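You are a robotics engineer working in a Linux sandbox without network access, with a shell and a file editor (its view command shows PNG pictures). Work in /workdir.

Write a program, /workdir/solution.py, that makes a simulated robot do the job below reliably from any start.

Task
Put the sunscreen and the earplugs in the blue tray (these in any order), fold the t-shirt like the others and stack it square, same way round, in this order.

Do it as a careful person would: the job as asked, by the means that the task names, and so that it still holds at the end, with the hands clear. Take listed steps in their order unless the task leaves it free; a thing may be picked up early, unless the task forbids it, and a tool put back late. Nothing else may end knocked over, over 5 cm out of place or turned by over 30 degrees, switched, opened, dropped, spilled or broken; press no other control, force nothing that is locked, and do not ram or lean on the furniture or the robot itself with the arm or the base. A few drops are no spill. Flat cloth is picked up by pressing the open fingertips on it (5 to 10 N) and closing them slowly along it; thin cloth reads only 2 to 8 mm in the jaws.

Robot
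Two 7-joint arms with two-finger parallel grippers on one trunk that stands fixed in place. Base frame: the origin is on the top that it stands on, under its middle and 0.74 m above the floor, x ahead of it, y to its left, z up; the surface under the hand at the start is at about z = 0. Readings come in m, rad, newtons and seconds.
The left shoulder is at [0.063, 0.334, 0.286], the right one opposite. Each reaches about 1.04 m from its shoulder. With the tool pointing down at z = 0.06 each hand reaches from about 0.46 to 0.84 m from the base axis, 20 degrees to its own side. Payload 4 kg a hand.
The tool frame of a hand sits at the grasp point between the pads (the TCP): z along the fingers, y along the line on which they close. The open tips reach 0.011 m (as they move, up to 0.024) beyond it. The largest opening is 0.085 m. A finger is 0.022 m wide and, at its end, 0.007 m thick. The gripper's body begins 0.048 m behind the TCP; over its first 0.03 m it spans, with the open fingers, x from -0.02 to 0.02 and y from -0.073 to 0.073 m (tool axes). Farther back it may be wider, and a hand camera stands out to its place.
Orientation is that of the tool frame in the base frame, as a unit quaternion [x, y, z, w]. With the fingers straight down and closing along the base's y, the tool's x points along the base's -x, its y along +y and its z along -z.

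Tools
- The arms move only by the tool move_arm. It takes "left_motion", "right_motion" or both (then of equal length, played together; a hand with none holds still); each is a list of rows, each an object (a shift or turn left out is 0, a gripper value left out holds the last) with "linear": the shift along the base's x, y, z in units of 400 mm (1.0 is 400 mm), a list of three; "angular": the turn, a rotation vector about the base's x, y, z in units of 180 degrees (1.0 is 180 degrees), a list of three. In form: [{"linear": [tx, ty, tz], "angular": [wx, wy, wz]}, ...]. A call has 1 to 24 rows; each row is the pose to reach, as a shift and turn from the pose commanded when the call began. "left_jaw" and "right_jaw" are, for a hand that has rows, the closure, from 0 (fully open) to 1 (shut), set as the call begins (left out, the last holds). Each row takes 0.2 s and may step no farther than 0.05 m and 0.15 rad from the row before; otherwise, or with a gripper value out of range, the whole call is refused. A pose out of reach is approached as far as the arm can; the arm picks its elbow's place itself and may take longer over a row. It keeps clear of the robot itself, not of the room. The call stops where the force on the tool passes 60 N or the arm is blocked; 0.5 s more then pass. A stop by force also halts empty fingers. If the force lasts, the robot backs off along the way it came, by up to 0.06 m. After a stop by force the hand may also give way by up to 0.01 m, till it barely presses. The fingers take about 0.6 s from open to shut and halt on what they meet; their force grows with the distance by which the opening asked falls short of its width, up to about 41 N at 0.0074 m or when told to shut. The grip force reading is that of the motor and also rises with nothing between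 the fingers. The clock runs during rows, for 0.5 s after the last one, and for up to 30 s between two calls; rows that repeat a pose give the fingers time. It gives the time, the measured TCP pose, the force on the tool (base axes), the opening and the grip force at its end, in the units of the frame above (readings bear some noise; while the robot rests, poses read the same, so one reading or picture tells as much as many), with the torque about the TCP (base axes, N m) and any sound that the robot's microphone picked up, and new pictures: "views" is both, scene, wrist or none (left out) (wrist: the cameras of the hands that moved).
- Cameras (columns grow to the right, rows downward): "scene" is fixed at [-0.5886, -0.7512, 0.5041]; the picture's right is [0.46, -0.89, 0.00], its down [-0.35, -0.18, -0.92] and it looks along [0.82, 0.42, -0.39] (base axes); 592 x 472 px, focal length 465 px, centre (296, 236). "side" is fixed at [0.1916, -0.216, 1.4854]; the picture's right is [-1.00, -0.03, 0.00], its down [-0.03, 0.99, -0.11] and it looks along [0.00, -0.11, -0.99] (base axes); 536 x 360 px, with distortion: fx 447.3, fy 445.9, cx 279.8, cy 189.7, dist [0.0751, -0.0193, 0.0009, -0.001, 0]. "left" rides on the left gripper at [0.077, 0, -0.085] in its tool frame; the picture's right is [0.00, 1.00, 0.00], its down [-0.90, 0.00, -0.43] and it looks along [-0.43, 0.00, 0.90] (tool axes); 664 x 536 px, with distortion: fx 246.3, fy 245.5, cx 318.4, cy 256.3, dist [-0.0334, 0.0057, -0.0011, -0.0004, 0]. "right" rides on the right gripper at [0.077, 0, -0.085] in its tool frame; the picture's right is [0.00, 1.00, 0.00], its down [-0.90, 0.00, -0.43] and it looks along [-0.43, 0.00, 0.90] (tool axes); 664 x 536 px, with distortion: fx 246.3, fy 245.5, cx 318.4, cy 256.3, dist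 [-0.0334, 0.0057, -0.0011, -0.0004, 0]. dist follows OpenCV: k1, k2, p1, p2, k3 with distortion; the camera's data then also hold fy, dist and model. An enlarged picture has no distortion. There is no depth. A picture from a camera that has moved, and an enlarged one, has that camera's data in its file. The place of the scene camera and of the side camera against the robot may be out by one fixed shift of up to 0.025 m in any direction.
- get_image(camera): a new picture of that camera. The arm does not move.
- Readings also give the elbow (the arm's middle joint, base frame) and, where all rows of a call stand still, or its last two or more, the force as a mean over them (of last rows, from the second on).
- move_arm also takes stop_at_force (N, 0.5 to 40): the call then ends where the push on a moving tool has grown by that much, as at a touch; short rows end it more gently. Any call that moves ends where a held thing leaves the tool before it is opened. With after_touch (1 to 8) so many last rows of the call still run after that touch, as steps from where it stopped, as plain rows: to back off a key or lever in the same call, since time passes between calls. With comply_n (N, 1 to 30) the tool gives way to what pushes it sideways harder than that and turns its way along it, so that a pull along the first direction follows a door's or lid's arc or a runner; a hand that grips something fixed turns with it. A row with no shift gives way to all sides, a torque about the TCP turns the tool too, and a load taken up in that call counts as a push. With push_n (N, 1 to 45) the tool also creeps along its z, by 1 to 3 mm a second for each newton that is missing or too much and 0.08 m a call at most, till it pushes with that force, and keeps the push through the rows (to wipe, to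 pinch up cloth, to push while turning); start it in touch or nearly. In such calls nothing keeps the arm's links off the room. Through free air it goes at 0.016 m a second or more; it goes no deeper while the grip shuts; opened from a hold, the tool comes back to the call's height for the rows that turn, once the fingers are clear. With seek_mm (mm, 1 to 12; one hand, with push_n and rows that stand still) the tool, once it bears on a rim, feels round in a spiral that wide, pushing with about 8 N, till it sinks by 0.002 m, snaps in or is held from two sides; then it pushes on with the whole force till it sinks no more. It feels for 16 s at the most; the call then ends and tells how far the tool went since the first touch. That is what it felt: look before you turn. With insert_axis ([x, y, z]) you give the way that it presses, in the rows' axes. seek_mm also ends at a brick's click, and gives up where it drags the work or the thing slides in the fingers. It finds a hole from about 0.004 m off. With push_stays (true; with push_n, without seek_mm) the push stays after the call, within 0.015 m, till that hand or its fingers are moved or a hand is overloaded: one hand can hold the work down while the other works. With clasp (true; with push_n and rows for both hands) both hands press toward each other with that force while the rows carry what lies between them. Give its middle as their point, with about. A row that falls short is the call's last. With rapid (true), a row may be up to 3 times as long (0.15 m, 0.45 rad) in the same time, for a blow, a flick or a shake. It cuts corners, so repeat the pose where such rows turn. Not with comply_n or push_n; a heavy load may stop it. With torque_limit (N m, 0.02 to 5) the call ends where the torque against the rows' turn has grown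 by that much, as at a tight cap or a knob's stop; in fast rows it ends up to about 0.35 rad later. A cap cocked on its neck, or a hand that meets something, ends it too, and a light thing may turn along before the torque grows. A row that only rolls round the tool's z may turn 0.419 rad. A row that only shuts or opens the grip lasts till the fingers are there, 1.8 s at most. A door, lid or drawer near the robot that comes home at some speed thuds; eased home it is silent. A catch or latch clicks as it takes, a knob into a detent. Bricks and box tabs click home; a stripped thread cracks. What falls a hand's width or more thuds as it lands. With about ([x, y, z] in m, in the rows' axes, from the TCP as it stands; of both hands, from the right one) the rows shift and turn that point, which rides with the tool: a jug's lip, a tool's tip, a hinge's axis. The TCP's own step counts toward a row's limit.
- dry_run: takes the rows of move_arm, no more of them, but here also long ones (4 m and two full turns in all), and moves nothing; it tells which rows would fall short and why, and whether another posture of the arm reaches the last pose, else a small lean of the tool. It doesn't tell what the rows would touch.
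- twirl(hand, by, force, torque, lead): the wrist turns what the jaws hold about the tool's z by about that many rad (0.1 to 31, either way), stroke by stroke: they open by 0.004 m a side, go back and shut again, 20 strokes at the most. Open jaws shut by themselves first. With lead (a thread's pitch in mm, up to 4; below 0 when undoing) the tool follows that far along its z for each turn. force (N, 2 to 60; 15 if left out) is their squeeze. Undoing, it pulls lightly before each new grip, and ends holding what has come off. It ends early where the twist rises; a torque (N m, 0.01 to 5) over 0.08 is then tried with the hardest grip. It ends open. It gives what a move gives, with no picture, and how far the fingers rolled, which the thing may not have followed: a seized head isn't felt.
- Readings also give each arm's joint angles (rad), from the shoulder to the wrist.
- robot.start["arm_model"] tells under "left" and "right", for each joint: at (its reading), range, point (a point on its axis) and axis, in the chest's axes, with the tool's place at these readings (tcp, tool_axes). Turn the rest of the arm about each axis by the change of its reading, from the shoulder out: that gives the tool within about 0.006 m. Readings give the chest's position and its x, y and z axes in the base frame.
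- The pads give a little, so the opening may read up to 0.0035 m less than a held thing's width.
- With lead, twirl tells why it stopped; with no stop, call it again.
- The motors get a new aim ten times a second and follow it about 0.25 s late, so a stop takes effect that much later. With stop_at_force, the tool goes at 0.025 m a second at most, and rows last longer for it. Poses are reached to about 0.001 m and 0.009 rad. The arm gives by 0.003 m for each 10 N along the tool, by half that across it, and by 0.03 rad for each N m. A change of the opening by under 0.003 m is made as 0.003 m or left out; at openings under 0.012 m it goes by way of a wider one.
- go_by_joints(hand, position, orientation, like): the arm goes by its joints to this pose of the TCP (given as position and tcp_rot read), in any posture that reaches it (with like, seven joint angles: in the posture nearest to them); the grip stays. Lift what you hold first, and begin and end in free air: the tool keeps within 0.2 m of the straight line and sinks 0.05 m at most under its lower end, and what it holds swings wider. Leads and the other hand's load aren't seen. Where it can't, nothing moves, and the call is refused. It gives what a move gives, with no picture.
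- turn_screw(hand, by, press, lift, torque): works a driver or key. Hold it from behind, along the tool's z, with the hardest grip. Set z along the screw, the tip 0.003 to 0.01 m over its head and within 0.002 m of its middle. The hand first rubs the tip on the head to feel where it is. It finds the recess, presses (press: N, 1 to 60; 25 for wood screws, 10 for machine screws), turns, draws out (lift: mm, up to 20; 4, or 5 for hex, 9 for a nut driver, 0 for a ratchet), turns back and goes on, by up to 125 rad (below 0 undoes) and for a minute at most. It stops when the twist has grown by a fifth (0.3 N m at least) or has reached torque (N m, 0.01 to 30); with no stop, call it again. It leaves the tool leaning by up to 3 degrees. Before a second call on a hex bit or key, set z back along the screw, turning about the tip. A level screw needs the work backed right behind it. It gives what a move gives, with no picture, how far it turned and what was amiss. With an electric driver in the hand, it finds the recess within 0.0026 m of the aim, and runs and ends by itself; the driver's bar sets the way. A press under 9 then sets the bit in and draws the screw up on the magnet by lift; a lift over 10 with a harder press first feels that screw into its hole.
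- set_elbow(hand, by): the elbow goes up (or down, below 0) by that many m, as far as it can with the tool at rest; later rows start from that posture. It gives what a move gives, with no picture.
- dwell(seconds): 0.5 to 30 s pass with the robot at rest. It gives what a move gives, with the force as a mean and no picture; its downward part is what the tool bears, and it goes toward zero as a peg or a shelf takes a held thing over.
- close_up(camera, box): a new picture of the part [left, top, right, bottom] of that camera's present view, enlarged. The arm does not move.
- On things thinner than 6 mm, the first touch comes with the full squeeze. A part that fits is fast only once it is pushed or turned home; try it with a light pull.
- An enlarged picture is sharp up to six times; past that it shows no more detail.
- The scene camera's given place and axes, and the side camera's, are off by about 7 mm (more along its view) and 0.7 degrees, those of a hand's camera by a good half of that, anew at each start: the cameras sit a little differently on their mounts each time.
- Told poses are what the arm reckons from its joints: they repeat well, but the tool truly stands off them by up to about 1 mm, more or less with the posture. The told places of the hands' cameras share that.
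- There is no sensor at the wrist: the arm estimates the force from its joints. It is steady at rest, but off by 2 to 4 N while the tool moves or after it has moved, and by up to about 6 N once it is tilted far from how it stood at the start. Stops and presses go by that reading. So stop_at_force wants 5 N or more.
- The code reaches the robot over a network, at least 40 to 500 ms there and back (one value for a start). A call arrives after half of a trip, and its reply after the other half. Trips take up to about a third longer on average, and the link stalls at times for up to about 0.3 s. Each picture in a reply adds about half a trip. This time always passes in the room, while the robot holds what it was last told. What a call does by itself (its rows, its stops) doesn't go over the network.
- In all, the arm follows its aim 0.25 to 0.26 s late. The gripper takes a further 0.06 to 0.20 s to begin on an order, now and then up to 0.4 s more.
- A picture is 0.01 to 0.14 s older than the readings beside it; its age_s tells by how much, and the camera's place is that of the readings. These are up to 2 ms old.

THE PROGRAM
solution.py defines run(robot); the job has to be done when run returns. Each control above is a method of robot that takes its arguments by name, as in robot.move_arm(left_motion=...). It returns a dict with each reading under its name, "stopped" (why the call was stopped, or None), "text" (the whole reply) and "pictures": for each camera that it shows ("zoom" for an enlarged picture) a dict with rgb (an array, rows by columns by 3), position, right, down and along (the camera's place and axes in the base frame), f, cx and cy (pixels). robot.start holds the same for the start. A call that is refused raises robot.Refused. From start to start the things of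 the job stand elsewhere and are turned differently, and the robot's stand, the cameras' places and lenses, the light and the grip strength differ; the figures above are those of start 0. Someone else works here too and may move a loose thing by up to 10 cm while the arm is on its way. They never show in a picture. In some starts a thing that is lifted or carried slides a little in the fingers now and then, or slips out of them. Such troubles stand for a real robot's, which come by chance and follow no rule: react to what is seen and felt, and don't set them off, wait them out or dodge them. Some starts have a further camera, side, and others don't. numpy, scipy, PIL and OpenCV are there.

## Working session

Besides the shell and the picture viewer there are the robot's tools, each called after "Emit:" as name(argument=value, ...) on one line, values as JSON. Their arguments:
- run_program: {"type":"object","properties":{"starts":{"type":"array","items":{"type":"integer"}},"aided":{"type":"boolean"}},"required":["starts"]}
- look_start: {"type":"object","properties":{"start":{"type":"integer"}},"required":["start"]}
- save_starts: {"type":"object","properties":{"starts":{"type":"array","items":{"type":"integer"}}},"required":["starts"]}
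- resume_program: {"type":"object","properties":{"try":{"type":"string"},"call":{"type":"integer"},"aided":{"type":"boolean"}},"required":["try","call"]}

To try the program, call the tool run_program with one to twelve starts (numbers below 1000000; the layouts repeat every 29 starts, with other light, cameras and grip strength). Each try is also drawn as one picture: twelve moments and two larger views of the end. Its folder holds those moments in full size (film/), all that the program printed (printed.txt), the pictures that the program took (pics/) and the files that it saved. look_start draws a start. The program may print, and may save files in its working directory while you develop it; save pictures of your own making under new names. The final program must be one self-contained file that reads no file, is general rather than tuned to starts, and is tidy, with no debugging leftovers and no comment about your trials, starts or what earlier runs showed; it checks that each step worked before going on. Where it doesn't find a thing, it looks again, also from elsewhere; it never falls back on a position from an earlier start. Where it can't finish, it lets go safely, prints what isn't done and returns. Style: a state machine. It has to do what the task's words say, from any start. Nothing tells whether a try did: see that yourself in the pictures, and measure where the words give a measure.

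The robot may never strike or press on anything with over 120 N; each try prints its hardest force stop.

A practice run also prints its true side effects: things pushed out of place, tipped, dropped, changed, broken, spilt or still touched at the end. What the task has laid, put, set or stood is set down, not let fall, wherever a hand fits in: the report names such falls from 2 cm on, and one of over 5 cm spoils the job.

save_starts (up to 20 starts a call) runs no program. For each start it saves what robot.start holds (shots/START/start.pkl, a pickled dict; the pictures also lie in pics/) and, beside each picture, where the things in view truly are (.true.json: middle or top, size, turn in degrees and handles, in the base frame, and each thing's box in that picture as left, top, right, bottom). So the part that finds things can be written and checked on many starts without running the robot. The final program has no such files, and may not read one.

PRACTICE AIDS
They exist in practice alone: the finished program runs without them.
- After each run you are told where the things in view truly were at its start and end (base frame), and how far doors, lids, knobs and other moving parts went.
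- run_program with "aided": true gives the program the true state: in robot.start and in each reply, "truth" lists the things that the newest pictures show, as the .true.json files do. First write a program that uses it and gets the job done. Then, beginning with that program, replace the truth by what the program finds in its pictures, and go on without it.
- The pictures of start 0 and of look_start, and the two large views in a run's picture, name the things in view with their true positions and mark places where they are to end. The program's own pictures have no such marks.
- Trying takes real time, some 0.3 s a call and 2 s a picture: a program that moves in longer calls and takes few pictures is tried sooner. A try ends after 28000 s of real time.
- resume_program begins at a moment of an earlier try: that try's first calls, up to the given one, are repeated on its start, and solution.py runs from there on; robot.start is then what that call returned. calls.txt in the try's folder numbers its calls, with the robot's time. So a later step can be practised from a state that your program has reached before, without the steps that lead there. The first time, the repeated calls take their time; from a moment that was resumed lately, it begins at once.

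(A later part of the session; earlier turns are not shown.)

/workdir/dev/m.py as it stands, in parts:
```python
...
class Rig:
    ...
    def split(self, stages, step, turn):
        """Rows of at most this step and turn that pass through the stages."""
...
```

Emit:
run_program(starts=[581,584,585,593,595,601,602,589,591,605,587,588], aided=true)

```text
start 581: the program ran to its end; ended at 351 s after 173 calls; force stops 0; side effects: none; picture: runs/020_start581/film.png
truly, at the start (base frame, m): sunscreen middle [0.103, 0.07, 0.056], turned 37.0 degrees; blue tray top [0.44, -0.33, 0.004], turned 90.0 degrees; earplugs middle [0.172, -0.163, 0.023], turned 22.0 degrees; orange t-shirt middle [0.417, 0.148, 0.011], its own corners (two of the hem, then the upper outer ends) [[0.656, -0.126, 0.002], [0.614, 0.35, 0.002], [0.287, 0.51, 0.009], [0.347, -0.178, 0.001]], the middle of its top edge [0.218, 0.174, 0.002], 66% lying open; blue tray middle [0.44, -0.33, 0.02], turned 90.0 degrees
truly, at the end (base frame, m): sunscreen middle [0.385, -0.354, 0.06], turned -37.0 degrees; blue tray top [0.44, -0.33, 0.004], turned 90.0 degrees; earplugs middle [0.497, -0.329, 0.027], turned -38.0 degrees; orange t-shirt middle [0.455, 0.698, 0.054], its own corners (two of the hem, then the upper outer ends) [[0.322, 0.623, 0.044], [0.364, 0.754, 0.044], [0.352, 0.693, 0.04], [0.343, 0.703, 0.053]], the middle of its top edge [0.266, 0.715, 0.041], 31% lying open; blue tray middle [0.44, -0.33, 0.02], turned 90.0 degrees
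pinch right 6.0 5.3
pinch left 5.2 3.6
held [3.6, 3.6]
strip [0.7   0.266]
pinch right 9.2 7.6
pinch left 8.0 7.6
held [7.9, 7.2]
stack (array([-0.006,  0.002]), np.float64(0.5)) [-0.013 -0.007  0.364  0.304  0.064]
Done.

start 584: the program ran to its end; ended at 329 s after 174 calls; force stops 0; side effects: none; picture: runs/020_start584/film.png
truly, at the start (base frame, m): sunscreen middle [0.103, 0.094, 0.056], turned -121.0 degrees; blue tray top [0.44, -0.33, 0.004], turned 90.0 degrees; earplugs middle [0.151, -0.189, 0.023], turned 70.0 degrees; orange t-shirt middle [0.433, 0.133, 0.011], its own corners (two of the hem, then the upper outer ends) [[0.658, -0.153, 0.002], [0.641, 0.324, 0.001], [0.322, 0.501, 0.009], [0.347, -0.188, 0.001]], the middle of its top edge [0.237, 0.169, 0.002], 65% lying open; blue tray middle [0.44, -0.33, 0.02], turned 90.0 degrees
truly, at the end (base frame, m): sunscreen middle [0.386, -0.354, 0.06], turned 149.0 degrees; blue tray top [0.44, -0.33, 0.004], turned 90.0 degrees; earplugs middle [0.497, -0.331, 0.027], turned 10.0 degrees; orange t-shirt middle [0.424, 0.697, 0.053], its own corners (two of the hem, then the upper outer ends) [[0.3, 0.63, 0.043], [0.301, 0.764, 0.047], [0.324, 0.699, 0.044], [0.319, 0.661, 0.056]], the middle of its top edge [0.237, 0.682, 0.041], 30% lying open; blue tray middle [0.44, -0.33, 0.02], turned 90.0 degrees
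pinch right 7.6 4.8
pinch left 6.0 6.0
held [3.6, 4.5]
strip [0.694 0.268]
pinch right 8.2 8.4
pinch left 8.0 7.2
held [7.2, 7.5]
stack (array([ 0.   , -0.004]), np.float64(1.5)) [-0.004 -0.     0.368  0.31   0.062]
Done.

start 585: the program ran to its end; ended at 334 s after 174 calls; force stops 0; side effects: none; picture: runs/020_start585/film.png
truly, at the start (base frame, m): sunscreen middle [0.047, 0.128, 0.056], turned 22.0 degrees; blue tray top [0.44, -0.33, 0.004], turned 90.0 degrees; earplugs middle [0.224, -0.259, 0.023], turned -135.0 degrees; orange t-shirt middle [0.42, 0.127, 0.011], its own corners (two of the hem, then the upper outer ends) [[0.667, -0.14, 0.002], [0.611, 0.334, 0.001], [0.28, 0.485, 0.009], [0.359, -0.201, 0.001]], the middle of its top edge [0.221, 0.147, 0.002], 65% lying open; blue tray middle [0.44, -0.33, 0.02], turned 90.0 degrees
truly, at the end (base frame, m): sunscreen middle [0.383, -0.352, 0.06], turned -69.0 degrees; blue tray top [0.44, -0.33, 0.004], turned 90.0 degrees; earplugs middle [0.495, -0.327, 0.027], turned -173.0 degrees; orange t-shirt middle [0.458, 0.698, 0.054], its own corners (two of the hem, then the upper outer ends) [[0.357, 0.63, 0.042], [0.359, 0.736, 0.043], [0.365, 0.695, 0.04], [0.36, 0.653, 0.054]], the middle of its top edge [0.264, 0.673, 0.041], 30% lying open; blue tray middle [0.44, -0.33, 0.02], turned 90.0 degrees
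pinch right 6.8 6.9
pinch left 5.0 5.3
held [4.8, 3.7]
strip [0.687 0.274]
pinch right 8.3 8.0
pinch left 8.0 7.1
held [7.1, 7.6]
stack (array([-0.004,  0.   ]), np.float64(-0.5)) [-0.008 -0.008  0.366  0.294  0.066]
Done.

start 593: the program ran to its end; ended at 375 s after 174 calls; force stops 0; side effects: none; picture: runs/020_start593/film.png
truly, at the start (base frame, m): sunscreen middle [0.097, 0.027, 0.056], turned 166.0 degrees; blue tray top [0.44, -0.33, 0.004], turned 90.0 degrees; earplugs middle [0.071, -0.159, 0.023], turned -175.0 degrees; orange t-shirt middle [0.433, 0.145, 0.011], its own corners (two of the hem, then the upper outer ends) [[0.667, -0.134, 0.002], [0.634, 0.343, 0.001], [0.31, 0.509, 0.009], [0.357, -0.179, 0.001]], the middle of its top edge [0.235, 0.175, 0.002], 66% lying open; blue tray middle [0.44, -0.33, 0.02], turned 90.0 degrees
truly, at the end (base frame, m): sunscreen middle [0.386, -0.352, 0.06], turned 90.0 degrees; blue tray top [0.44, -0.33, 0.004], turned 90.0 degrees; earplugs middle [0.496, -0.33, 0.027], turned 126.0 degrees; orange t-shirt middle [0.48, 0.721, 0.054], its own corners (two of the hem, then the upper outer ends) [[0.372, 0.652, 0.044], [0.378, 0.761, 0.043], [0.386, 0.726, 0.041], [0.371, 0.661, 0.052]], the middle of its top edge [0.285, 0.71, 0.041], 30% lying open; blue tray middle [0.44, -0.33, 0.02], turned 90.0 degrees
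pinch right 6.5 6.0
pinch left 5.3 3.6
held [3.6, 3.6]
strip [0.695 0.27 ]
pinch right 10.2 7.6
pinch left 8.0 6.5
held [6.7, 7.2]
stack (array([-0.002, -0.004]), np.float64(-1.0)) [-0.008 -0.009  0.36   0.297  0.066]
Done.

start 595: the program ran to its end; ended at 393 s after 176 calls; force stops 0; side effects: none; picture: runs/020_start595/film.png
truly, at the start (base frame, m): sunscreen middle [0.043, 0.127, 0.056], turned 85.0 degrees; blue tray top [0.44, -0.33, 0.004], turned 90.0 degrees; earplugs middle [0.048, -0.188, 0.023], turned 159.0 degrees; orange t-shirt middle [0.4, 0.122, 0.011], its own corners (two of the hem, then the upper outer ends) [[0.631, -0.159, 0.002], [0.604, 0.318, 0.001], [0.282, 0.488, 0.009], [0.321, -0.201, 0.001]], the middle of its top edge [0.203, 0.154, 0.002], 65% lying open; blue tray middle [0.44, -0.33, 0.02], turned 90.0 degrees
truly, at the end (base frame, m): sunscreen middle [0.385, -0.353, 0.06], turned -4.0 degrees; blue tray top [0.44, -0.33, 0.004], turned 90.0 degrees; earplugs middle [0.495, -0.33, 0.027], turned 99.0 degrees; orange t-shirt middle [0.419, 0.719, 0.054], its own corners (two of the hem, then the upper outer ends) [[0.3, 0.648, 0.043], [0.322, 0.761, 0.047], [0.308, 0.713, 0.046], [0.318, 0.69, 0.051]], the middle of its top edge [0.229, 0.715, 0.041], 30% lying open; blue tray middle [0.44, -0.33, 0.02], turned 90.0 degrees
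pinch right 6.8 6.1
pinch left 6.5 3.2
held [3.2, 3.6]
strip [0.692 0.268]
pinch right 8.9 7.2
pinch left 9.9 7.2
held [6.8, 6.5]
stack (array([-0.   ,  0.006]), np.float64(2.0)) [-0.008  0.003  0.365  0.314  0.064]
Not done: the t-shirt is not square with the pile.

start 601: the program ran to its end; ended at 401 s after 173 calls; force stops 0; side effects: none; picture: runs/020_start601/film.png
truly, at the start (base frame, m): sunscreen middle [0.046, 0.141, 0.056], turned -161.0 degrees; blue tray top [0.44, -0.33, 0.004], turned 90.0 degrees; earplugs middle [0.191, -0.084, 0.023], turned 29.0 degrees; orange t-shirt middle [0.43, 0.137, 0.011], its own corners (two of the hem, then the upper outer ends) [[0.659, -0.146, 0.002], [0.635, 0.331, 0.001], [0.315, 0.504, 0.009], [0.348, -0.185, 0.001]], the middle of its top edge [0.233, 0.171, 0.002], 65% lying open; blue tray middle [0.44, -0.33, 0.02], turned 90.0 degrees
truly, at the end (base frame, m): sunscreen middle [0.384, -0.354, 0.06], turned 109.0 degrees; blue tray top [0.44, -0.33, 0.004], turned 90.0 degrees; earplugs middle [0.497, -0.329, 0.027], turned -31.0 degrees; orange t-shirt middle [0.404, 0.729, 0.053], its own corners (two of the hem, then the upper outer ends) [[0.306, 0.625, 0.042], [0.302, 0.744, 0.055], [0.297, 0.724, 0.042], [0.3, 0.676, 0.057]], the middle of its top edge [0.219, 0.682, 0.041], 30% lying open; blue tray middle [0.44, -0.33, 0.02], turned 90.0 degrees
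pinch right 6.0 4.3
pinch left 5.6 4.3
held [5.0, 4.0]
strip [0.693 0.268]
pinch right 8.0 7.2
pinch left 8.0 7.6
held [7.2, 6.5]
stack (array([-0.008, -0.   ]), np.float64(2.0)) [-0.013 -0.007  0.364  0.296  0.064]
Done.

start 602: the program ran to its end; ended at 432 s after 203 calls; force stops 0; side effects: none; picture: runs/020_start602/film.png
truly, at the start (base frame, m): sunscreen middle [0.168, 0.048, 0.056], turned 58.0 degrees; blue tray top [0.44, -0.33, 0.004], turned 90.0 degrees; earplugs middle [0.092, -0.216, 0.023], turned 7.0 degrees; orange t-shirt middle [0.384, 0.135, 0.011], its own corners (two of the hem, then the upper outer ends) [[0.628, -0.135, 0.002], [0.577, 0.34, 0.001], [0.248, 0.494, 0.009], [0.32, -0.192, 0.001]], the middle of its top edge [0.185, 0.157, 0.002], 65% lying open; blue tray middle [0.44, -0.33, 0.02], turned 90.0 degrees
truly, at the end (base frame, m): sunscreen middle [0.387, -0.354, 0.06], turned -11.0 degrees; blue tray top [0.44, -0.33, 0.004], turned 90.0 degrees; earplugs middle [0.496, -0.329, 0.027], turned -27.0 degrees; orange t-shirt middle [0.408, 0.73, 0.054], its own corners (two of the hem, then the upper outer ends) [[0.323, 0.687, 0.045], [0.31, 0.747, 0.044], [0.324, 0.71, 0.04], [0.299, 0.709, 0.048]], the middle of its top edge [0.215, 0.7, 0.041], 30% lying open; blue tray middle [0.44, -0.33, 0.02], turned 90.0 degrees
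Trouble: a move ended early: stopped in row 4 (right hand): the held thing left the tool; the commanded pose is now the measured one.
pinch right 6.0 6.3
pinch left 5.0 5.9
held [5.6, 3.6]
strip [0.695 0.259]
pinch right 8.0 7.9
pinch left 8.2 6.9
held [6.9, 7.6]
stack (array([-0.004,  0.006]), np.float64(3.0)) [-0.012 -0.008  0.368  0.292  0.064]
Done.

start 589: the program ran to its end; ended at 302 s after 163 calls; force stops 0; side effects: none; picture: runs/020_start589/film.png
truly, at the start (base frame, m): sunscreen middle [0.12, -0.036, 0.056], turned 177.0 degrees; blue tray top [0.44, -0.73, 0.004], turned 90.0 degrees; earplugs middle [0.13, -0.666, 0.023], turned -28.0 degrees; orange t-shirt middle [0.413, -0.283, 0.011], its own corners (two of the hem, then the upper outer ends) [[0.652, -0.558, 0.002], [0.61, -0.082, 0.001], [0.284, 0.079, 0.009], [0.342, -0.609, 0.001]], the middle of its top edge [0.214, -0.257, 0.002], 65% lying open; padlock middle [0.08, -0.47, 0.008], turned -93.0 degrees
truly, at the end (base frame, m): sunscreen middle [0.388, -0.754, 0.06], turned 57.0 degrees; blue tray top [0.44, -0.73, 0.004], turned 90.0 degrees; earplugs middle [0.496, -0.731, 0.027], turned 32.0 degrees; orange t-shirt middle [0.39, 0.328, 0.054], its own corners (two of the hem, then the upper outer ends) [[0.282, 0.243, 0.043], [0.259, 0.408, 0.044], [0.288, 0.321, 0.043], [0.286, 0.313, 0.066]], the middle of its top edge [0.206, 0.303, 0.041], 30% lying open; folded orange t-shirt middle [0.372, 0.324, 0.029], turned 94.0 degrees; folded orange t-shirt middle [0.377, 0.33, 0.01], turned 91.0 degrees; blue tray middle [0.44, -0.73, 0.02], turned 90.0 degrees; padlock middle [0.08, -0.47, 0.008], turned -93.0 degrees
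pinch left 6.9 3.5
pinch right 6.2 3.8
held [3.2, 3.8]
strip [0.692 0.264]
pinch left 8.0 8.0
pinch right 8.7 7.7
held [8.0, 6.6]
stack (array([-0.004, -0.   ]), np.float64(1.5)) [-0.006  0.009  0.363  0.316  0.062]
Not done: the t-shirt is not square with the pile.

start 591: the program ran to its end; ended at 298 s after 161 calls; force stops 0; side effects: none; picture: runs/020_start591/film.png
truly, at the start (base frame, m): sunscreen middle [0.17, -0.387, 0.056], turned 78.0 degrees; blue tray top [0.44, -0.73, 0.004], turned 90.0 degrees; earplugs middle [0.107, -0.592, 0.023], turned -154.0 degrees; orange t-shirt middle [0.417, -0.252, 0.011], its own corners (two of the hem, then the upper outer ends) [[0.656, -0.526, 0.002], [0.614, -0.05, 0.002], [0.287, 0.11, 0.009], [0.347, -0.578, 0.001]], the middle of its top edge [0.218, -0.226, 0.002], 66% lying open; padlock middle [0.08, -0.47, 0.008], turned -93.0 degrees; folded orange t-shirt middle [0.438, 0.328, 0.029], turned 96.0 degrees
truly, at the end (base frame, m): sunscreen middle [0.385, -0.757, 0.06], turned 108.0 degrees; blue tray top [0.44, -0.73, 0.004], turned 90.0 degrees; earplugs middle [0.495, -0.731, 0.027], turned -94.0 degrees; orange t-shirt middle [0.462, 0.33, 0.052], its own corners (two of the hem, then the upper outer ends) [[0.347, 0.252, 0.043], [0.362, 0.363, 0.046], [0.346, 0.323, 0.051], [0.376, 0.324, 0.058]], the middle of its top edge [0.278, 0.29, 0.041], 30% lying open; folded orange t-shirt middle [0.439, 0.328, 0.029], turned 96.0 degrees; folded orange t-shirt middle [0.443, 0.334, 0.01], turned 93.0 degrees; blue tray middle [0.44, -0.73, 0.02], turned 90.0 degrees; padlock middle [0.08, -0.47, 0.008], turned -93.0 degrees
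pinch left 6.9 3.6
pinch right 5.0 3.2
held [3.6, 3.2]
strip [0.694 0.27 ]
pinch left 8.0 7.2
pinch right 8.0 7.6
held [7.6, 7.2]
stack (array([ 0.002, -0.006]), np.float64(2.5)) [-0.002  0.     0.369  0.315  0.062]
Not done: the t-shirt is not square with the pile.

start 605: the program ran to its end; ended at 305 s after 162 calls; force stops 0; side effects: none; picture: runs/020_start605/film.png
truly, at the start (base frame, m): sunscreen middle [0.072, -0.633, 0.056], turned -28.0 degrees; blue tray top [0.39, -0.78, 0.004], turned 90.0 degrees; earplugs middle [0.072, -0.723, 0.023], turned 24.0 degrees; orange t-shirt middle [0.375, -0.318, 0.011], its own corners (two of the hem, then the upper outer ends) [[0.613, -0.593, 0.002], [0.573, -0.117, 0.001], [0.246, 0.044, 0.009], [0.304, -0.644, 0.001]], the middle of its top edge [0.177, -0.292, 0.002], 65% lying open; blue tray middle [0.39, -0.78, 0.02], turned 90.0 degrees; folded orange t-shirt middle [0.338, 0.236, 0.029], turned 95.0 degrees; folded orange t-shirt middle [0.343, 0.242, 0.01], turned 92.0 degrees
truly, at the end (base frame, m): sunscreen middle [0.333, -0.805, 0.06], turned 2.0 degrees; blue tray top [0.39, -0.78, 0.004], turned 90.0 degrees; earplugs middle [0.442, -0.784, 0.027], turned 101.0 degrees; orange t-shirt middle [0.359, 0.243, 0.051], its own corners (two of the hem, then the upper outer ends) [[0.251, 0.094, 0.043], [0.245, 0.304, 0.046], [0.247, 0.229, 0.044], [0.253, 0.244, 0.057]], the middle of its top edge [0.175, 0.209, 0.041], 31% lying open; folded orange t-shirt middle [0.339, 0.236, 0.029], turned 95.0 degrees; folded orange t-shirt middle [0.343, 0.242, 0.01], turned 92.0 degrees; blue tray middle [0.39, -0.78, 0.02], turned 90.0 degrees; padlock middle [0.03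, -0.52, 0.008], turned -93.0 degrees
pinch left 8.1 3.6
pinch right 5.3 7.2
held [3.6, 4.3]
strip [0.692 0.266]
pinch left 8.6 6.7
pinch right 8.8 7.9
held [6.5, 7.6]
stack (array([-0.002,  0.004]), np.float64(4.0)) [-0.006 -0.002  0.366  0.326  0.062]
Not done: the t-shirt is not square with the pile.

start 587: the program ran to its end; ended at 309 s after 163 calls; force stops 0; side effects: none; picture: runs/020_start587/film.png
truly, at the start (base frame, m): sunscreen middle [0.125, -0.085, 0.056], turned 172.0 degrees; blue tray top [0.44, -0.68, 0.004], turned 90.0 degrees; earplugs middle [0.07, -0.534, 0.023], turned 156.0 degrees; orange t-shirt middle [0.417, -0.202, 0.011], its own corners (two of the hem, then the upper outer ends) [[0.656, -0.477, 0.002], [0.614, -0.001, 0.002], [0.288, 0.16, 0.009], [0.347, -0.528, 0.001]], the middle of its top edge [0.218, -0.176, 0.002], 66% lying open
truly, at the end (base frame, m): sunscreen middle [0.383, -0.707, 0.06], turned 51.0 degrees; blue tray top [0.44, -0.68, 0.004], turned 90.0 degrees; earplugs middle [0.493, -0.683, 0.027], turned -130.0 degrees; orange t-shirt middle [0.4, 0.374, 0.052], its own corners (two of the hem, then the upper outer ends) [[0.287, 0.289, 0.043], [0.29, 0.407, 0.047], [0.301, 0.36, 0.052], [0.318, 0.347, 0.06]], the middle of its top edge [0.223, 0.32, 0.041], 31% lying open; folded orange t-shirt middle [0.379, 0.366, 0.029], turned 100.0 degrees; folded orange t-shirt middle [0.382, 0.372, 0.01], turned 97.0 degrees; blue tray middle [0.44, -0.68, 0.02], turned 90.0 degrees; padlock middle [0.08, -0.42, 0.008], turned -93.0 degrees
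pinch left 7.0 5.5
pinch right 5.0 5.3
held [3.7, 3.2]
strip [0.692 0.264]
pinch left 8.2 6.9
pinch right 8.1 8.0
held [7.6, 7.6]
stack (array([ 0.   , -0.004]), np.float64(3.5)) [-0.003  0.007  0.368  0.321  0.058]
Not done: the t-shirt is not square with the pile.

start 588: the program ran to its end; ended at 409 s after 187 calls; force stops 0; side effects: none; picture: runs/020_start588/film.png
truly, at the start (base frame, m): sunscreen middle [0.04, -0.235, 0.056], turned -150.0 degrees; blue tray top [0.39, -0.68, 0.004], turned 90.0 degrees; earplugs middle [0.057, -0.75, 0.023], turned -5.0 degrees; orange t-shirt middle [0.367, -0.202, 0.011], its own corners (two of the hem, then the upper outer ends) [[0.606, -0.476, 0.002], [0.564, 0.0, 0.002], [0.237, 0.16, 0.009], [0.297, -0.528, 0.001]], the middle of its top edge [0.168, -0.176, 0.002], 66% lying open; blue tray middle [0.39, -0.68, 0.02], turned 90.0 degrees
truly, at the end (base frame, m): sunscreen middle [0.332, -0.706, 0.06], turned 135.0 degrees; blue tray top [0.39, -0.68, 0.004], turned 90.0 degrees; earplugs middle [0.441, -0.682, 0.027], turned 84.0 degrees; orange t-shirt middle [0.415, 0.386, 0.051], its own corners (two of the hem, then the upper outer ends) [[0.318, 0.338, 0.044], [0.303, 0.448, 0.044], [0.309, 0.399, 0.04], [0.314, 0.392, 0.063]], the middle of its top edge [0.227, 0.389, 0.041], 30% lying open; folded orange t-shirt middle [0.393, 0.384, 0.029], turned 87.0 degrees; blue tray middle [0.39, -0.68, 0.02], turned 90.0 degrees; folded orange t-shirt middle [0.399, 0.389, 0.01], turned 84.0 degrees; padlock middle [0.03, -0.42, 0.008], turned -93.0 degrees
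missed earplugs False 0.0852
pinch left 9.5 6.5
pinch right 5.0 3.2
held [3.6, 3.2]
strip [0.689 0.266]
pinch left 8.6 7.6
pinch right 8.2 7.2
held [7.9, 7.2]
stack (array([-0.004,  0.004]), np.float64(3.0)) [-0.008 -0.     0.373  0.306  0.062]
Done.
```

```bash
cd /workdir/dev && python tz.py 020 && python tq.py 020 && python st.py 020 4 0.0011
```

```text
020
A                s581  shL  154 z 46 shR -148 z 47 | fold  123 -134 x 187 173 | neck -168   -4 | top 77 open 0.30 r7.6 l7.6
A                s584  shL  144 z 49 shR -159 z 33 | fold  126 -135 x 183 179 | neck -164  -15 | top 78 open 0.30 r8.4 l7.2
A                s585  shL  134 z 48 shR -145 z 37 | fold  127 -147 x 186 165 | neck -171   -2 | top 81 open 0.30 r8.0 l7.1
A                s593  shL  145 z 44 shR -146 z 32 | fold  122 -134 x 186 172 | neck -168    0 | top 81 open 0.30 r7.6 l6.5
A                s595  shL  165 z 35 shR -143 z 53 | fold  133 -119 x 175 172 | neck -172   -4 | top 79 open 0.30 r7.2 l7.2
A                s601  shL  145 z 35 shR -147 z 45 | fold  125 -132 x 185 168 | neck -171   -9 | top 82 open 0.30 r7.2 l7.6
A                s602  shL  144 z 48 shR -143 z 54 | fold  146 -117 x 180 178 | neck -166   -2 | top 80 open 0.30 r7.9 l6.9
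B                s587  shL  165 z 34 shR -151 z 43 | fold  139 -123 x 179 186 | neck -162  -18 | top 78 open 0.31 l6.9 r8.0
B                s588  shL  151 z 44 shR -155 z 35 | fold  131 -121 x 182 188 | neck -166   -4 | top 79 open 0.30 l7.6 r7.2
B                s589  shL  159 z 36 shR -142 z 46 | fold  133 -130 x 176 173 | neck -167   -9 | top 78 open 0.30 l8.0 r7.7
B                s591  shL  149 z 51 shR -154 z 36 | fold  130 -141 x 188 175 | neck -164  -21 | top 81 open 0.30 l7.2 r7.6
B                s605  shL  146 z 49 shR -172 z 36 | fold  147 -114 x 183 188 | neck -166  -13 | top 79 open 0.31 l6.7 r7.9
020
A                    s581  chest 159 164 159 157 mean 160 mid  -4   0   2   2 z 54 w 
A                    s584  chest 161 164 159 157 mean 160 mid -11  -6  -2   0 z 53 w 
A                    s585  chest 159 166 158 154 mean 159 mid  -2   1   0   2 z 54 w 
A                    s593  chest 159 164 156 152 mean 158 mid  -4   0   0   0 z 54 w 
A                    s595  chest 155 159 156 151 mean 155 mid  -3   3   4   4 z 54 w 
A                    s601  chest 156 163 157 153 mean 157 mid  -6  -2   2   5 z 53 w 
A                    s602  chest 158 165 157 155 mean 159 mid  -2   2   5   6 z 54 w 
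B                    s587  chest 162 162 156 155 mean 159 mid -15  -7  -3   0 z 52 w 
B                    s588  chest 158 162 157 156 mean 158 mid  -5   0   4   8 z 51 w 
B                    s589  chest 161 165 158 155 mean 160 mid  -7  -4   1   4 z 54 w 
B                    s591  chest 152 157 156 154 mean 155 mid -17 -10  -4  -2 z 52 w 
B                    s605  chest 157 160 157 154 mean 157 mid -10  -3   1   4 z 51 w 
```

View /workdir/dev/o.png

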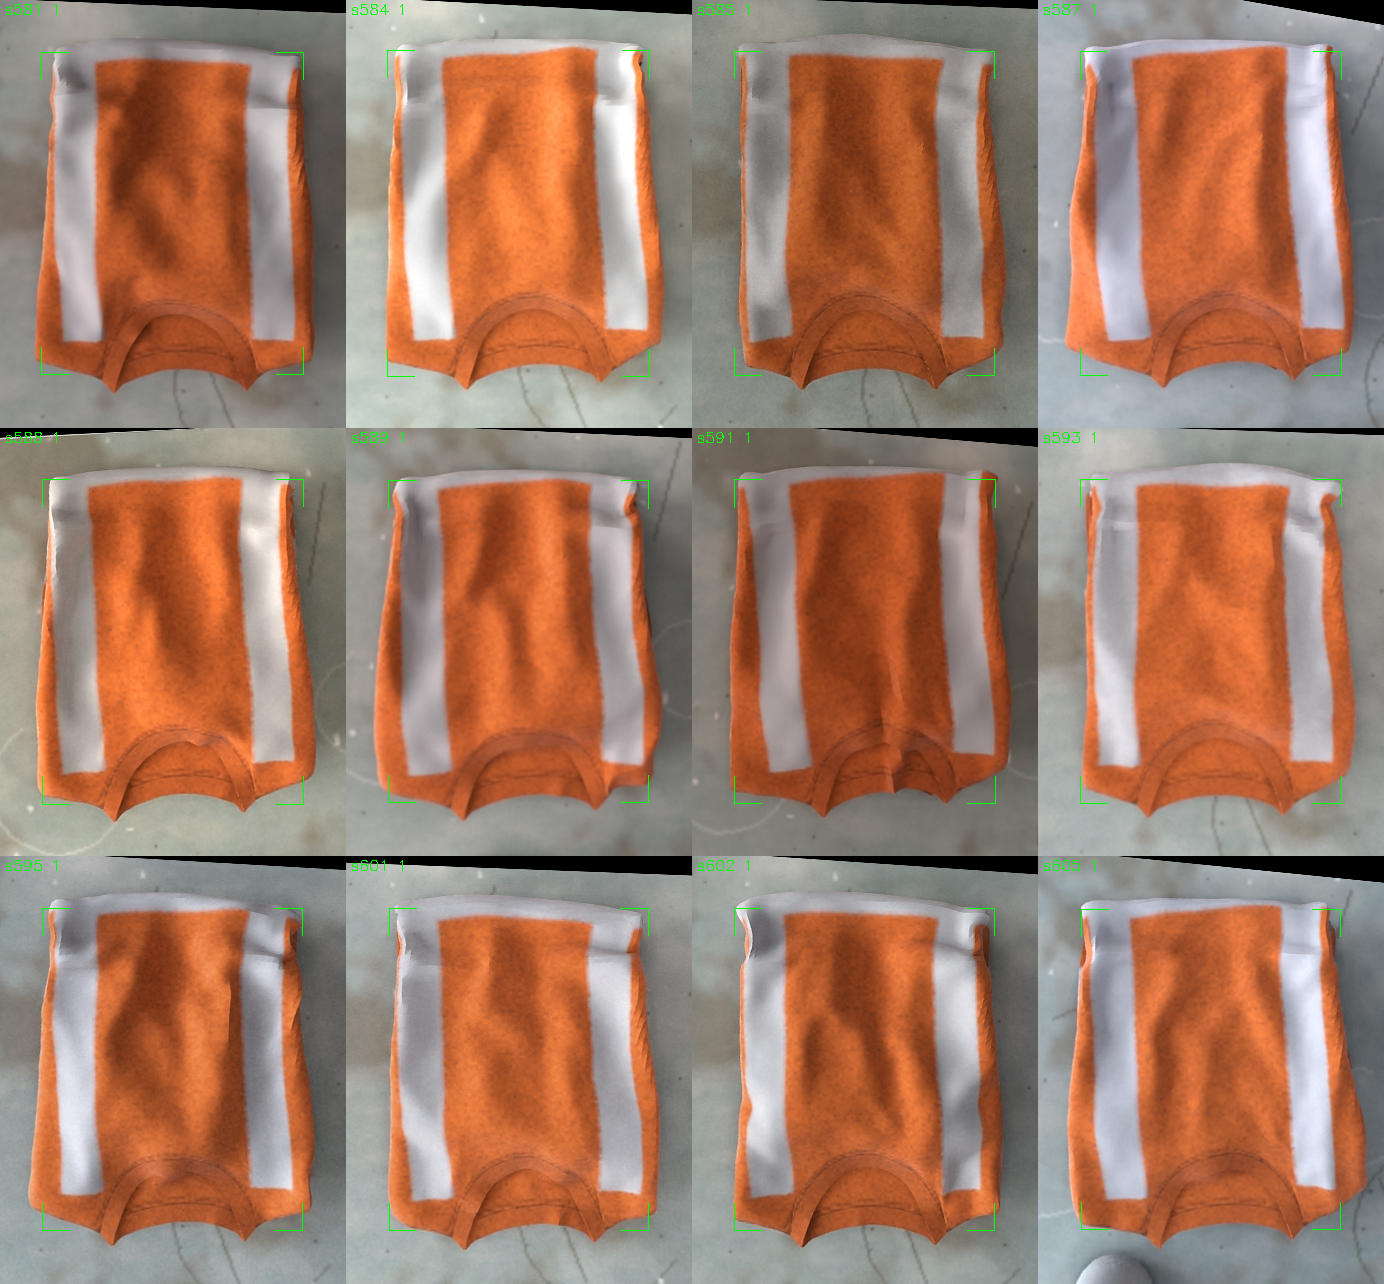

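```bash
cd /workdir/dev && grep -h "^ *still" ../runs/020_*/log.txt | awk '{print $2}' | sort -n | head -12 | tr '\n' ' '; echo; grep -h "^ *item " ../runs/020_*/log.txt | python -c "
import sys,re
for l in sys.stdin:
    s=sorted(map(float,re.findall(r', ([\d.]+)\)',l.replace('np.float64(','').replace('np.True_','True'))))
    print(l.split()[1][0]+'%.2f'%s[-1] if s else l.split()[1][0]+'-',end=' ')
"; echo; grep -n "TROUBLE" -B8 -A8 ../runs/020_start602/log.txt | cut -c1-230; grep "item \|STATE" ../runs/020_start602/log.txt | cut -c1-200 | head -20; grep "still\|STATE" ../runs/020_start588/log.txt | head -20; grep -h located ../runs/020_*/log.txt | tr -s ' ' | tr '\n' ';'
```

```text
0.0 0.44 0.46 0.51 0.64 0.69 0.7 0.77 0.8 0.82 0.85 0.86 
s0.90 e0.91 s0.90 e0.92 s0.90 e0.90 s0.91 e0.89 s0.89 e0.94 s0.92 e0.94 s0.92 e0.91 s0.92 e0.92 s0.88 e0.93 s0.93 e0.93 s0.93 e0.92 s0.93 e0.92 s0.89 e0.89 s0.91 e0.90 s0.86 e0.92 s0.87 e0.91 s0.83 e0.93 s0.91 e0.94 s0.91 e0.94 s0.90 e0.94 s0.90 e0.94 s0.88 e0.93 s0.90 e0.94 s0.82 e0.92 s0.83 e0.92 s0.85 e0.89 s0.94 e0.90 s0.88 e0.90 s0.88 e0.90 s0.88 e0.94 s0.93 e0.94 s0.92 e0.91 s0.93 e0.91 s0.90 e0.88 s0.90 e0.92 s0.90 e0.89 s0.91 e0.90 s0.91 e0.94 s0.93 e0.94 s0.92 e0.93 s0.92 e0.93 s0.85 e0.94 s0.90 e0.94 s0.90 e0.95 s0.89 e0.92 s0.90 e0.93 s0.77 e0.85 s0.91 e0.94 s0.89 e0.92 s0.93 e0.93 
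53-[45 t=110.2 w=203] | l [0.4, 0.66, 0.35] F[3.1, -3.6, 1.5] o85.1 g0 | r [0.105, -0.174, 0.105] F[-0.4, -0.9, 0.2] o85.1 g0 
54-      still 0.97 [0.0, 0.001, 0.0]
55-[47 t=113.2 w=206] | l [0.4, 0.66, 0.35] F[3.0, -3.6, 1.5] o85.1 g0 | r [0.099, -0.195, 0.069] F[-0.6, 0.6, 0.9] o85.1 g0 
56-      still 0.98 [0.0, 0.001, 0.0]
57-[49 t=116.1 w=210] | l [0.4, 0.66, 0.35] F[3.1, -3.6, 1.5] o85.1 g0 | r [0.093, -0.215, 0.032] F[0.1, 1.4, 1.6] o85.1 g0 
58-      still 0.96 [0.0, 0.001, 0.0]
59-[51 t=118.4 w=214] | l [0.4, 0.66, 0.35] F[3.1, -3.6, 1.5] o85.1 g0 | r [0.094, -0.215, 0.032] F[-0.1, 1.1, 1.7] o50.5 g31 
60-[52 t=119.8 w=216] | l [0.4, 0.66, 0.35] F[3.1, -3.7, 1.5] o85.1 g0 | r [0.119, -0.234, 0.067] F[-1.9, -0.1, -0.7] o4.3 g3 stopped in row 4 (right hand): the held thing left the tool; the commanded pose is now the measured one 
61:      TROUBLE a move ended early: stopped in row 4 (right hand): the held thing left the tool; the commanded pose is now the measured one
62-[53 t=119.8 w=216] | l [0.4, 0.66, 0.35] F[3.1, -3.7, 1.5] o85.1 g0 | r [0.119, -0.234, 0.067] F[-1.9, -0.1, -0.7] o4.3 g3 stopped in row 4 (right hand): the held thing left the tool; the commanded pose is now the measured one 
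63-[54 t=120.9 w=217] | l [0.4, 0.66, 0.35] F[3.1, -3.6, 1.5] o85.1 g0 | r [0.119, -0.234, 0.06] F[-0.2, -0.1, 0.7] o0.0 g18 
64-[55 t=122.2 w=218] | l [0.4, 0.66, 0.35] F[3.2, -3.6, 1.6] o85.1 g0 | r [0.119, -0.234, 0.06] F[-0.2, -0.1, 0.5] o18.2 g0 
65-[56 t=123.4 w=219] | l [0.4, 0.66, 0.35] F[3.1, -3.6, 1.6] o85.1 g0 | r [0.119, -0.234, 0.06] F[-0.2, -0.1, 0.6] o50.2 g0 
66-[57 t=125.5 w=222] | l [0.4, 0.66, 0.35] F[3.2, -3.6, 1.6] o85.1 g0 | r [0.134, -0.208, 0.21] F[0.2, -0.5, -2.0] o50.2 g0 
67-      STATE survey
68-[58 t=127.3 w=224] | l [0.451, 0.62, 0.42] F[0.9, -4.3, -1.9] o85.1 g0 | r [0.134, -0.208, 0.21] F[0.2, -0.3, -2.1] o50.2 g0 
69-      like [-0.64, 0.44, 0.0, 0.94, -0.0, 1.77, 0.64] got [-0.646, 0.442, -0.007, 0.927, 0.003, 1.777, 0.642]
      STATE survey
      item sunscreen [([0.169, 0.049, 0.056], np.True_, 0.85), ([0.169, 0.049, 0.056], np.True_, 0.85), ([0.16, 0.056, 0.021], 132, 0.33), ([0.161, 0.056, 0.021], 134, 0.33)]
      item earplugs [([0.093, -0.216, 0.022], np.True_, 0.94), ([0.094, -0.216, 0.022], np.True_, 0.94), ([0.091, -0.218, 0.026], 57, 0.86), ([0.092, -0.218, 0.026], 54, 0.86)]
      STATE stow
      STATE survey
      item sunscreen [([0.389, -0.354, 0.06], np.True_, 0.9), ([0.389, -0.354, 0.06], np.True_, 0.9), ([0.391, -0.338, 0.02], 83, 0.5), ([0.392, -0.339, 0.02], 83, 0.5)]
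      item earplugs [([0.093, -0.216, 0.023], np.True_, 0.94), ([0.094, -0.215, 0.023], np.True_, 0.94), ([0.091, -0.218, 0.026], 57, 0.85), ([0.092, -0.218, 0.026], 57, 0.86)]
      STATE stow
      STATE survey
      item sunscreen [([0.389, -0.353, 0.06], np.True_, 0.89), ([0.389, -0.354, 0.06], np.True_, 0.9), ([0.391, -0.338, 0.02], 83, 0.5), ([0.39, -0.34, 0.02], 86, 0.5)]
      item earplugs [([0.122, -0.2, 0.023], np.True_, 0.95), ([0.122, -0.2, 0.023], np.True_, 0.94), ([0.121, -0.202, 0.026], 54, 0.86), ([0.12, -0.202, 0.025], 58, 0.86)]
      STATE stow
      STATE survey
      item sunscreen [([0.389, -0.353, 0.062], np.True_, 0.89), ([0.389, -0.354, 0.06], np.True_, 0.89), ([0.392, -0.337, 0.021], 83, 0.5), ([0.392, -0.341, 0.02], 82, 0.5)]
      item earplugs [([0.498, -0.329, 0.027], np.True_, 0.92), ([0.497, -0.329, 0.027], np.True_, 0.92), ([0.497, -0.331, 0.03], 69, 0.79), ([0.497, -0.329, 0.033], 108, 0.78)]
      STATE fold_sides
      STATE check_strip
      STATE fetch_pile
      STATE fetch_pile
      STATE stack
      STATE survey
      STATE stow
      still 0.91 [0.0, 0.0, 0.0]
      still 0.89 [0.0, 0.0, 0.0]
      still 0.77 [0.0, 0.0, 0.0]
      STATE survey
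      STATE stow
      still 0.96 [0.0, -0.001, 0.0]
      still 0.0 [0.0, 0.0, 0.0]
      STATE survey
      STATE stow
      still 0.95 [0.0, 0.0, 0.0]
      still 0.97 [0.0, -0.001, 0.0]
      still 0.92 [0.0, -0.001, 0.0]
      STATE survey
      STATE fold_sides
      STATE check_strip
      STATE fetch_pile
      STATE stack
      STATE check_stack
 located [0.004, -0.002, 0.0] 2.5; located [0.0, 0.0, 0.0] 0.0; located [-0.006, 0.001, 0.0] 3.0; located [0.006, -0.004, 0.0] 2.5; located [0.0, 0.0, 0.0] 0.0; located [0.002, -0.004, 0.0] -1.5; located [0.008, -0.006, 0.0] 2.5; located [0.0, 0.0, 0.0] 0.0; located [-0.004, -0.003, 0.0] -0.5; located [0.0, 0.0, 0.0] 0.0; located [0.0, 0.0, 0.0] 0.0; located [0.0, 0.0, 0.0] 0.0; located [0.0, 0.0, 0.0] 0.0; located [0.01, -0.004, 0.0] 1.5; located [0.0, 0.0, 0.0] 0.0; located [0.006, -0.004, 0.0] -6.0; located [0.008, 0.0, 0.0] 3.5; located [0.0, 0.0, 0.0] 0.0; located [0.0, 0.002, 0.0] 0.0; located [0.006, -0.006, 0.0] 2.0; located [0.0, 0.0, 0.0] 0.0; located [0.002, 0.0, 0.0] -1.5; located [0.012, 0.001, 0.0] 4.0; located [0.0, 0.0, 0.0] 0.0; located [-0.001, 0.004, 0.0] 2.0; located [0.0, 0.0, 0.0] 0.0;
```

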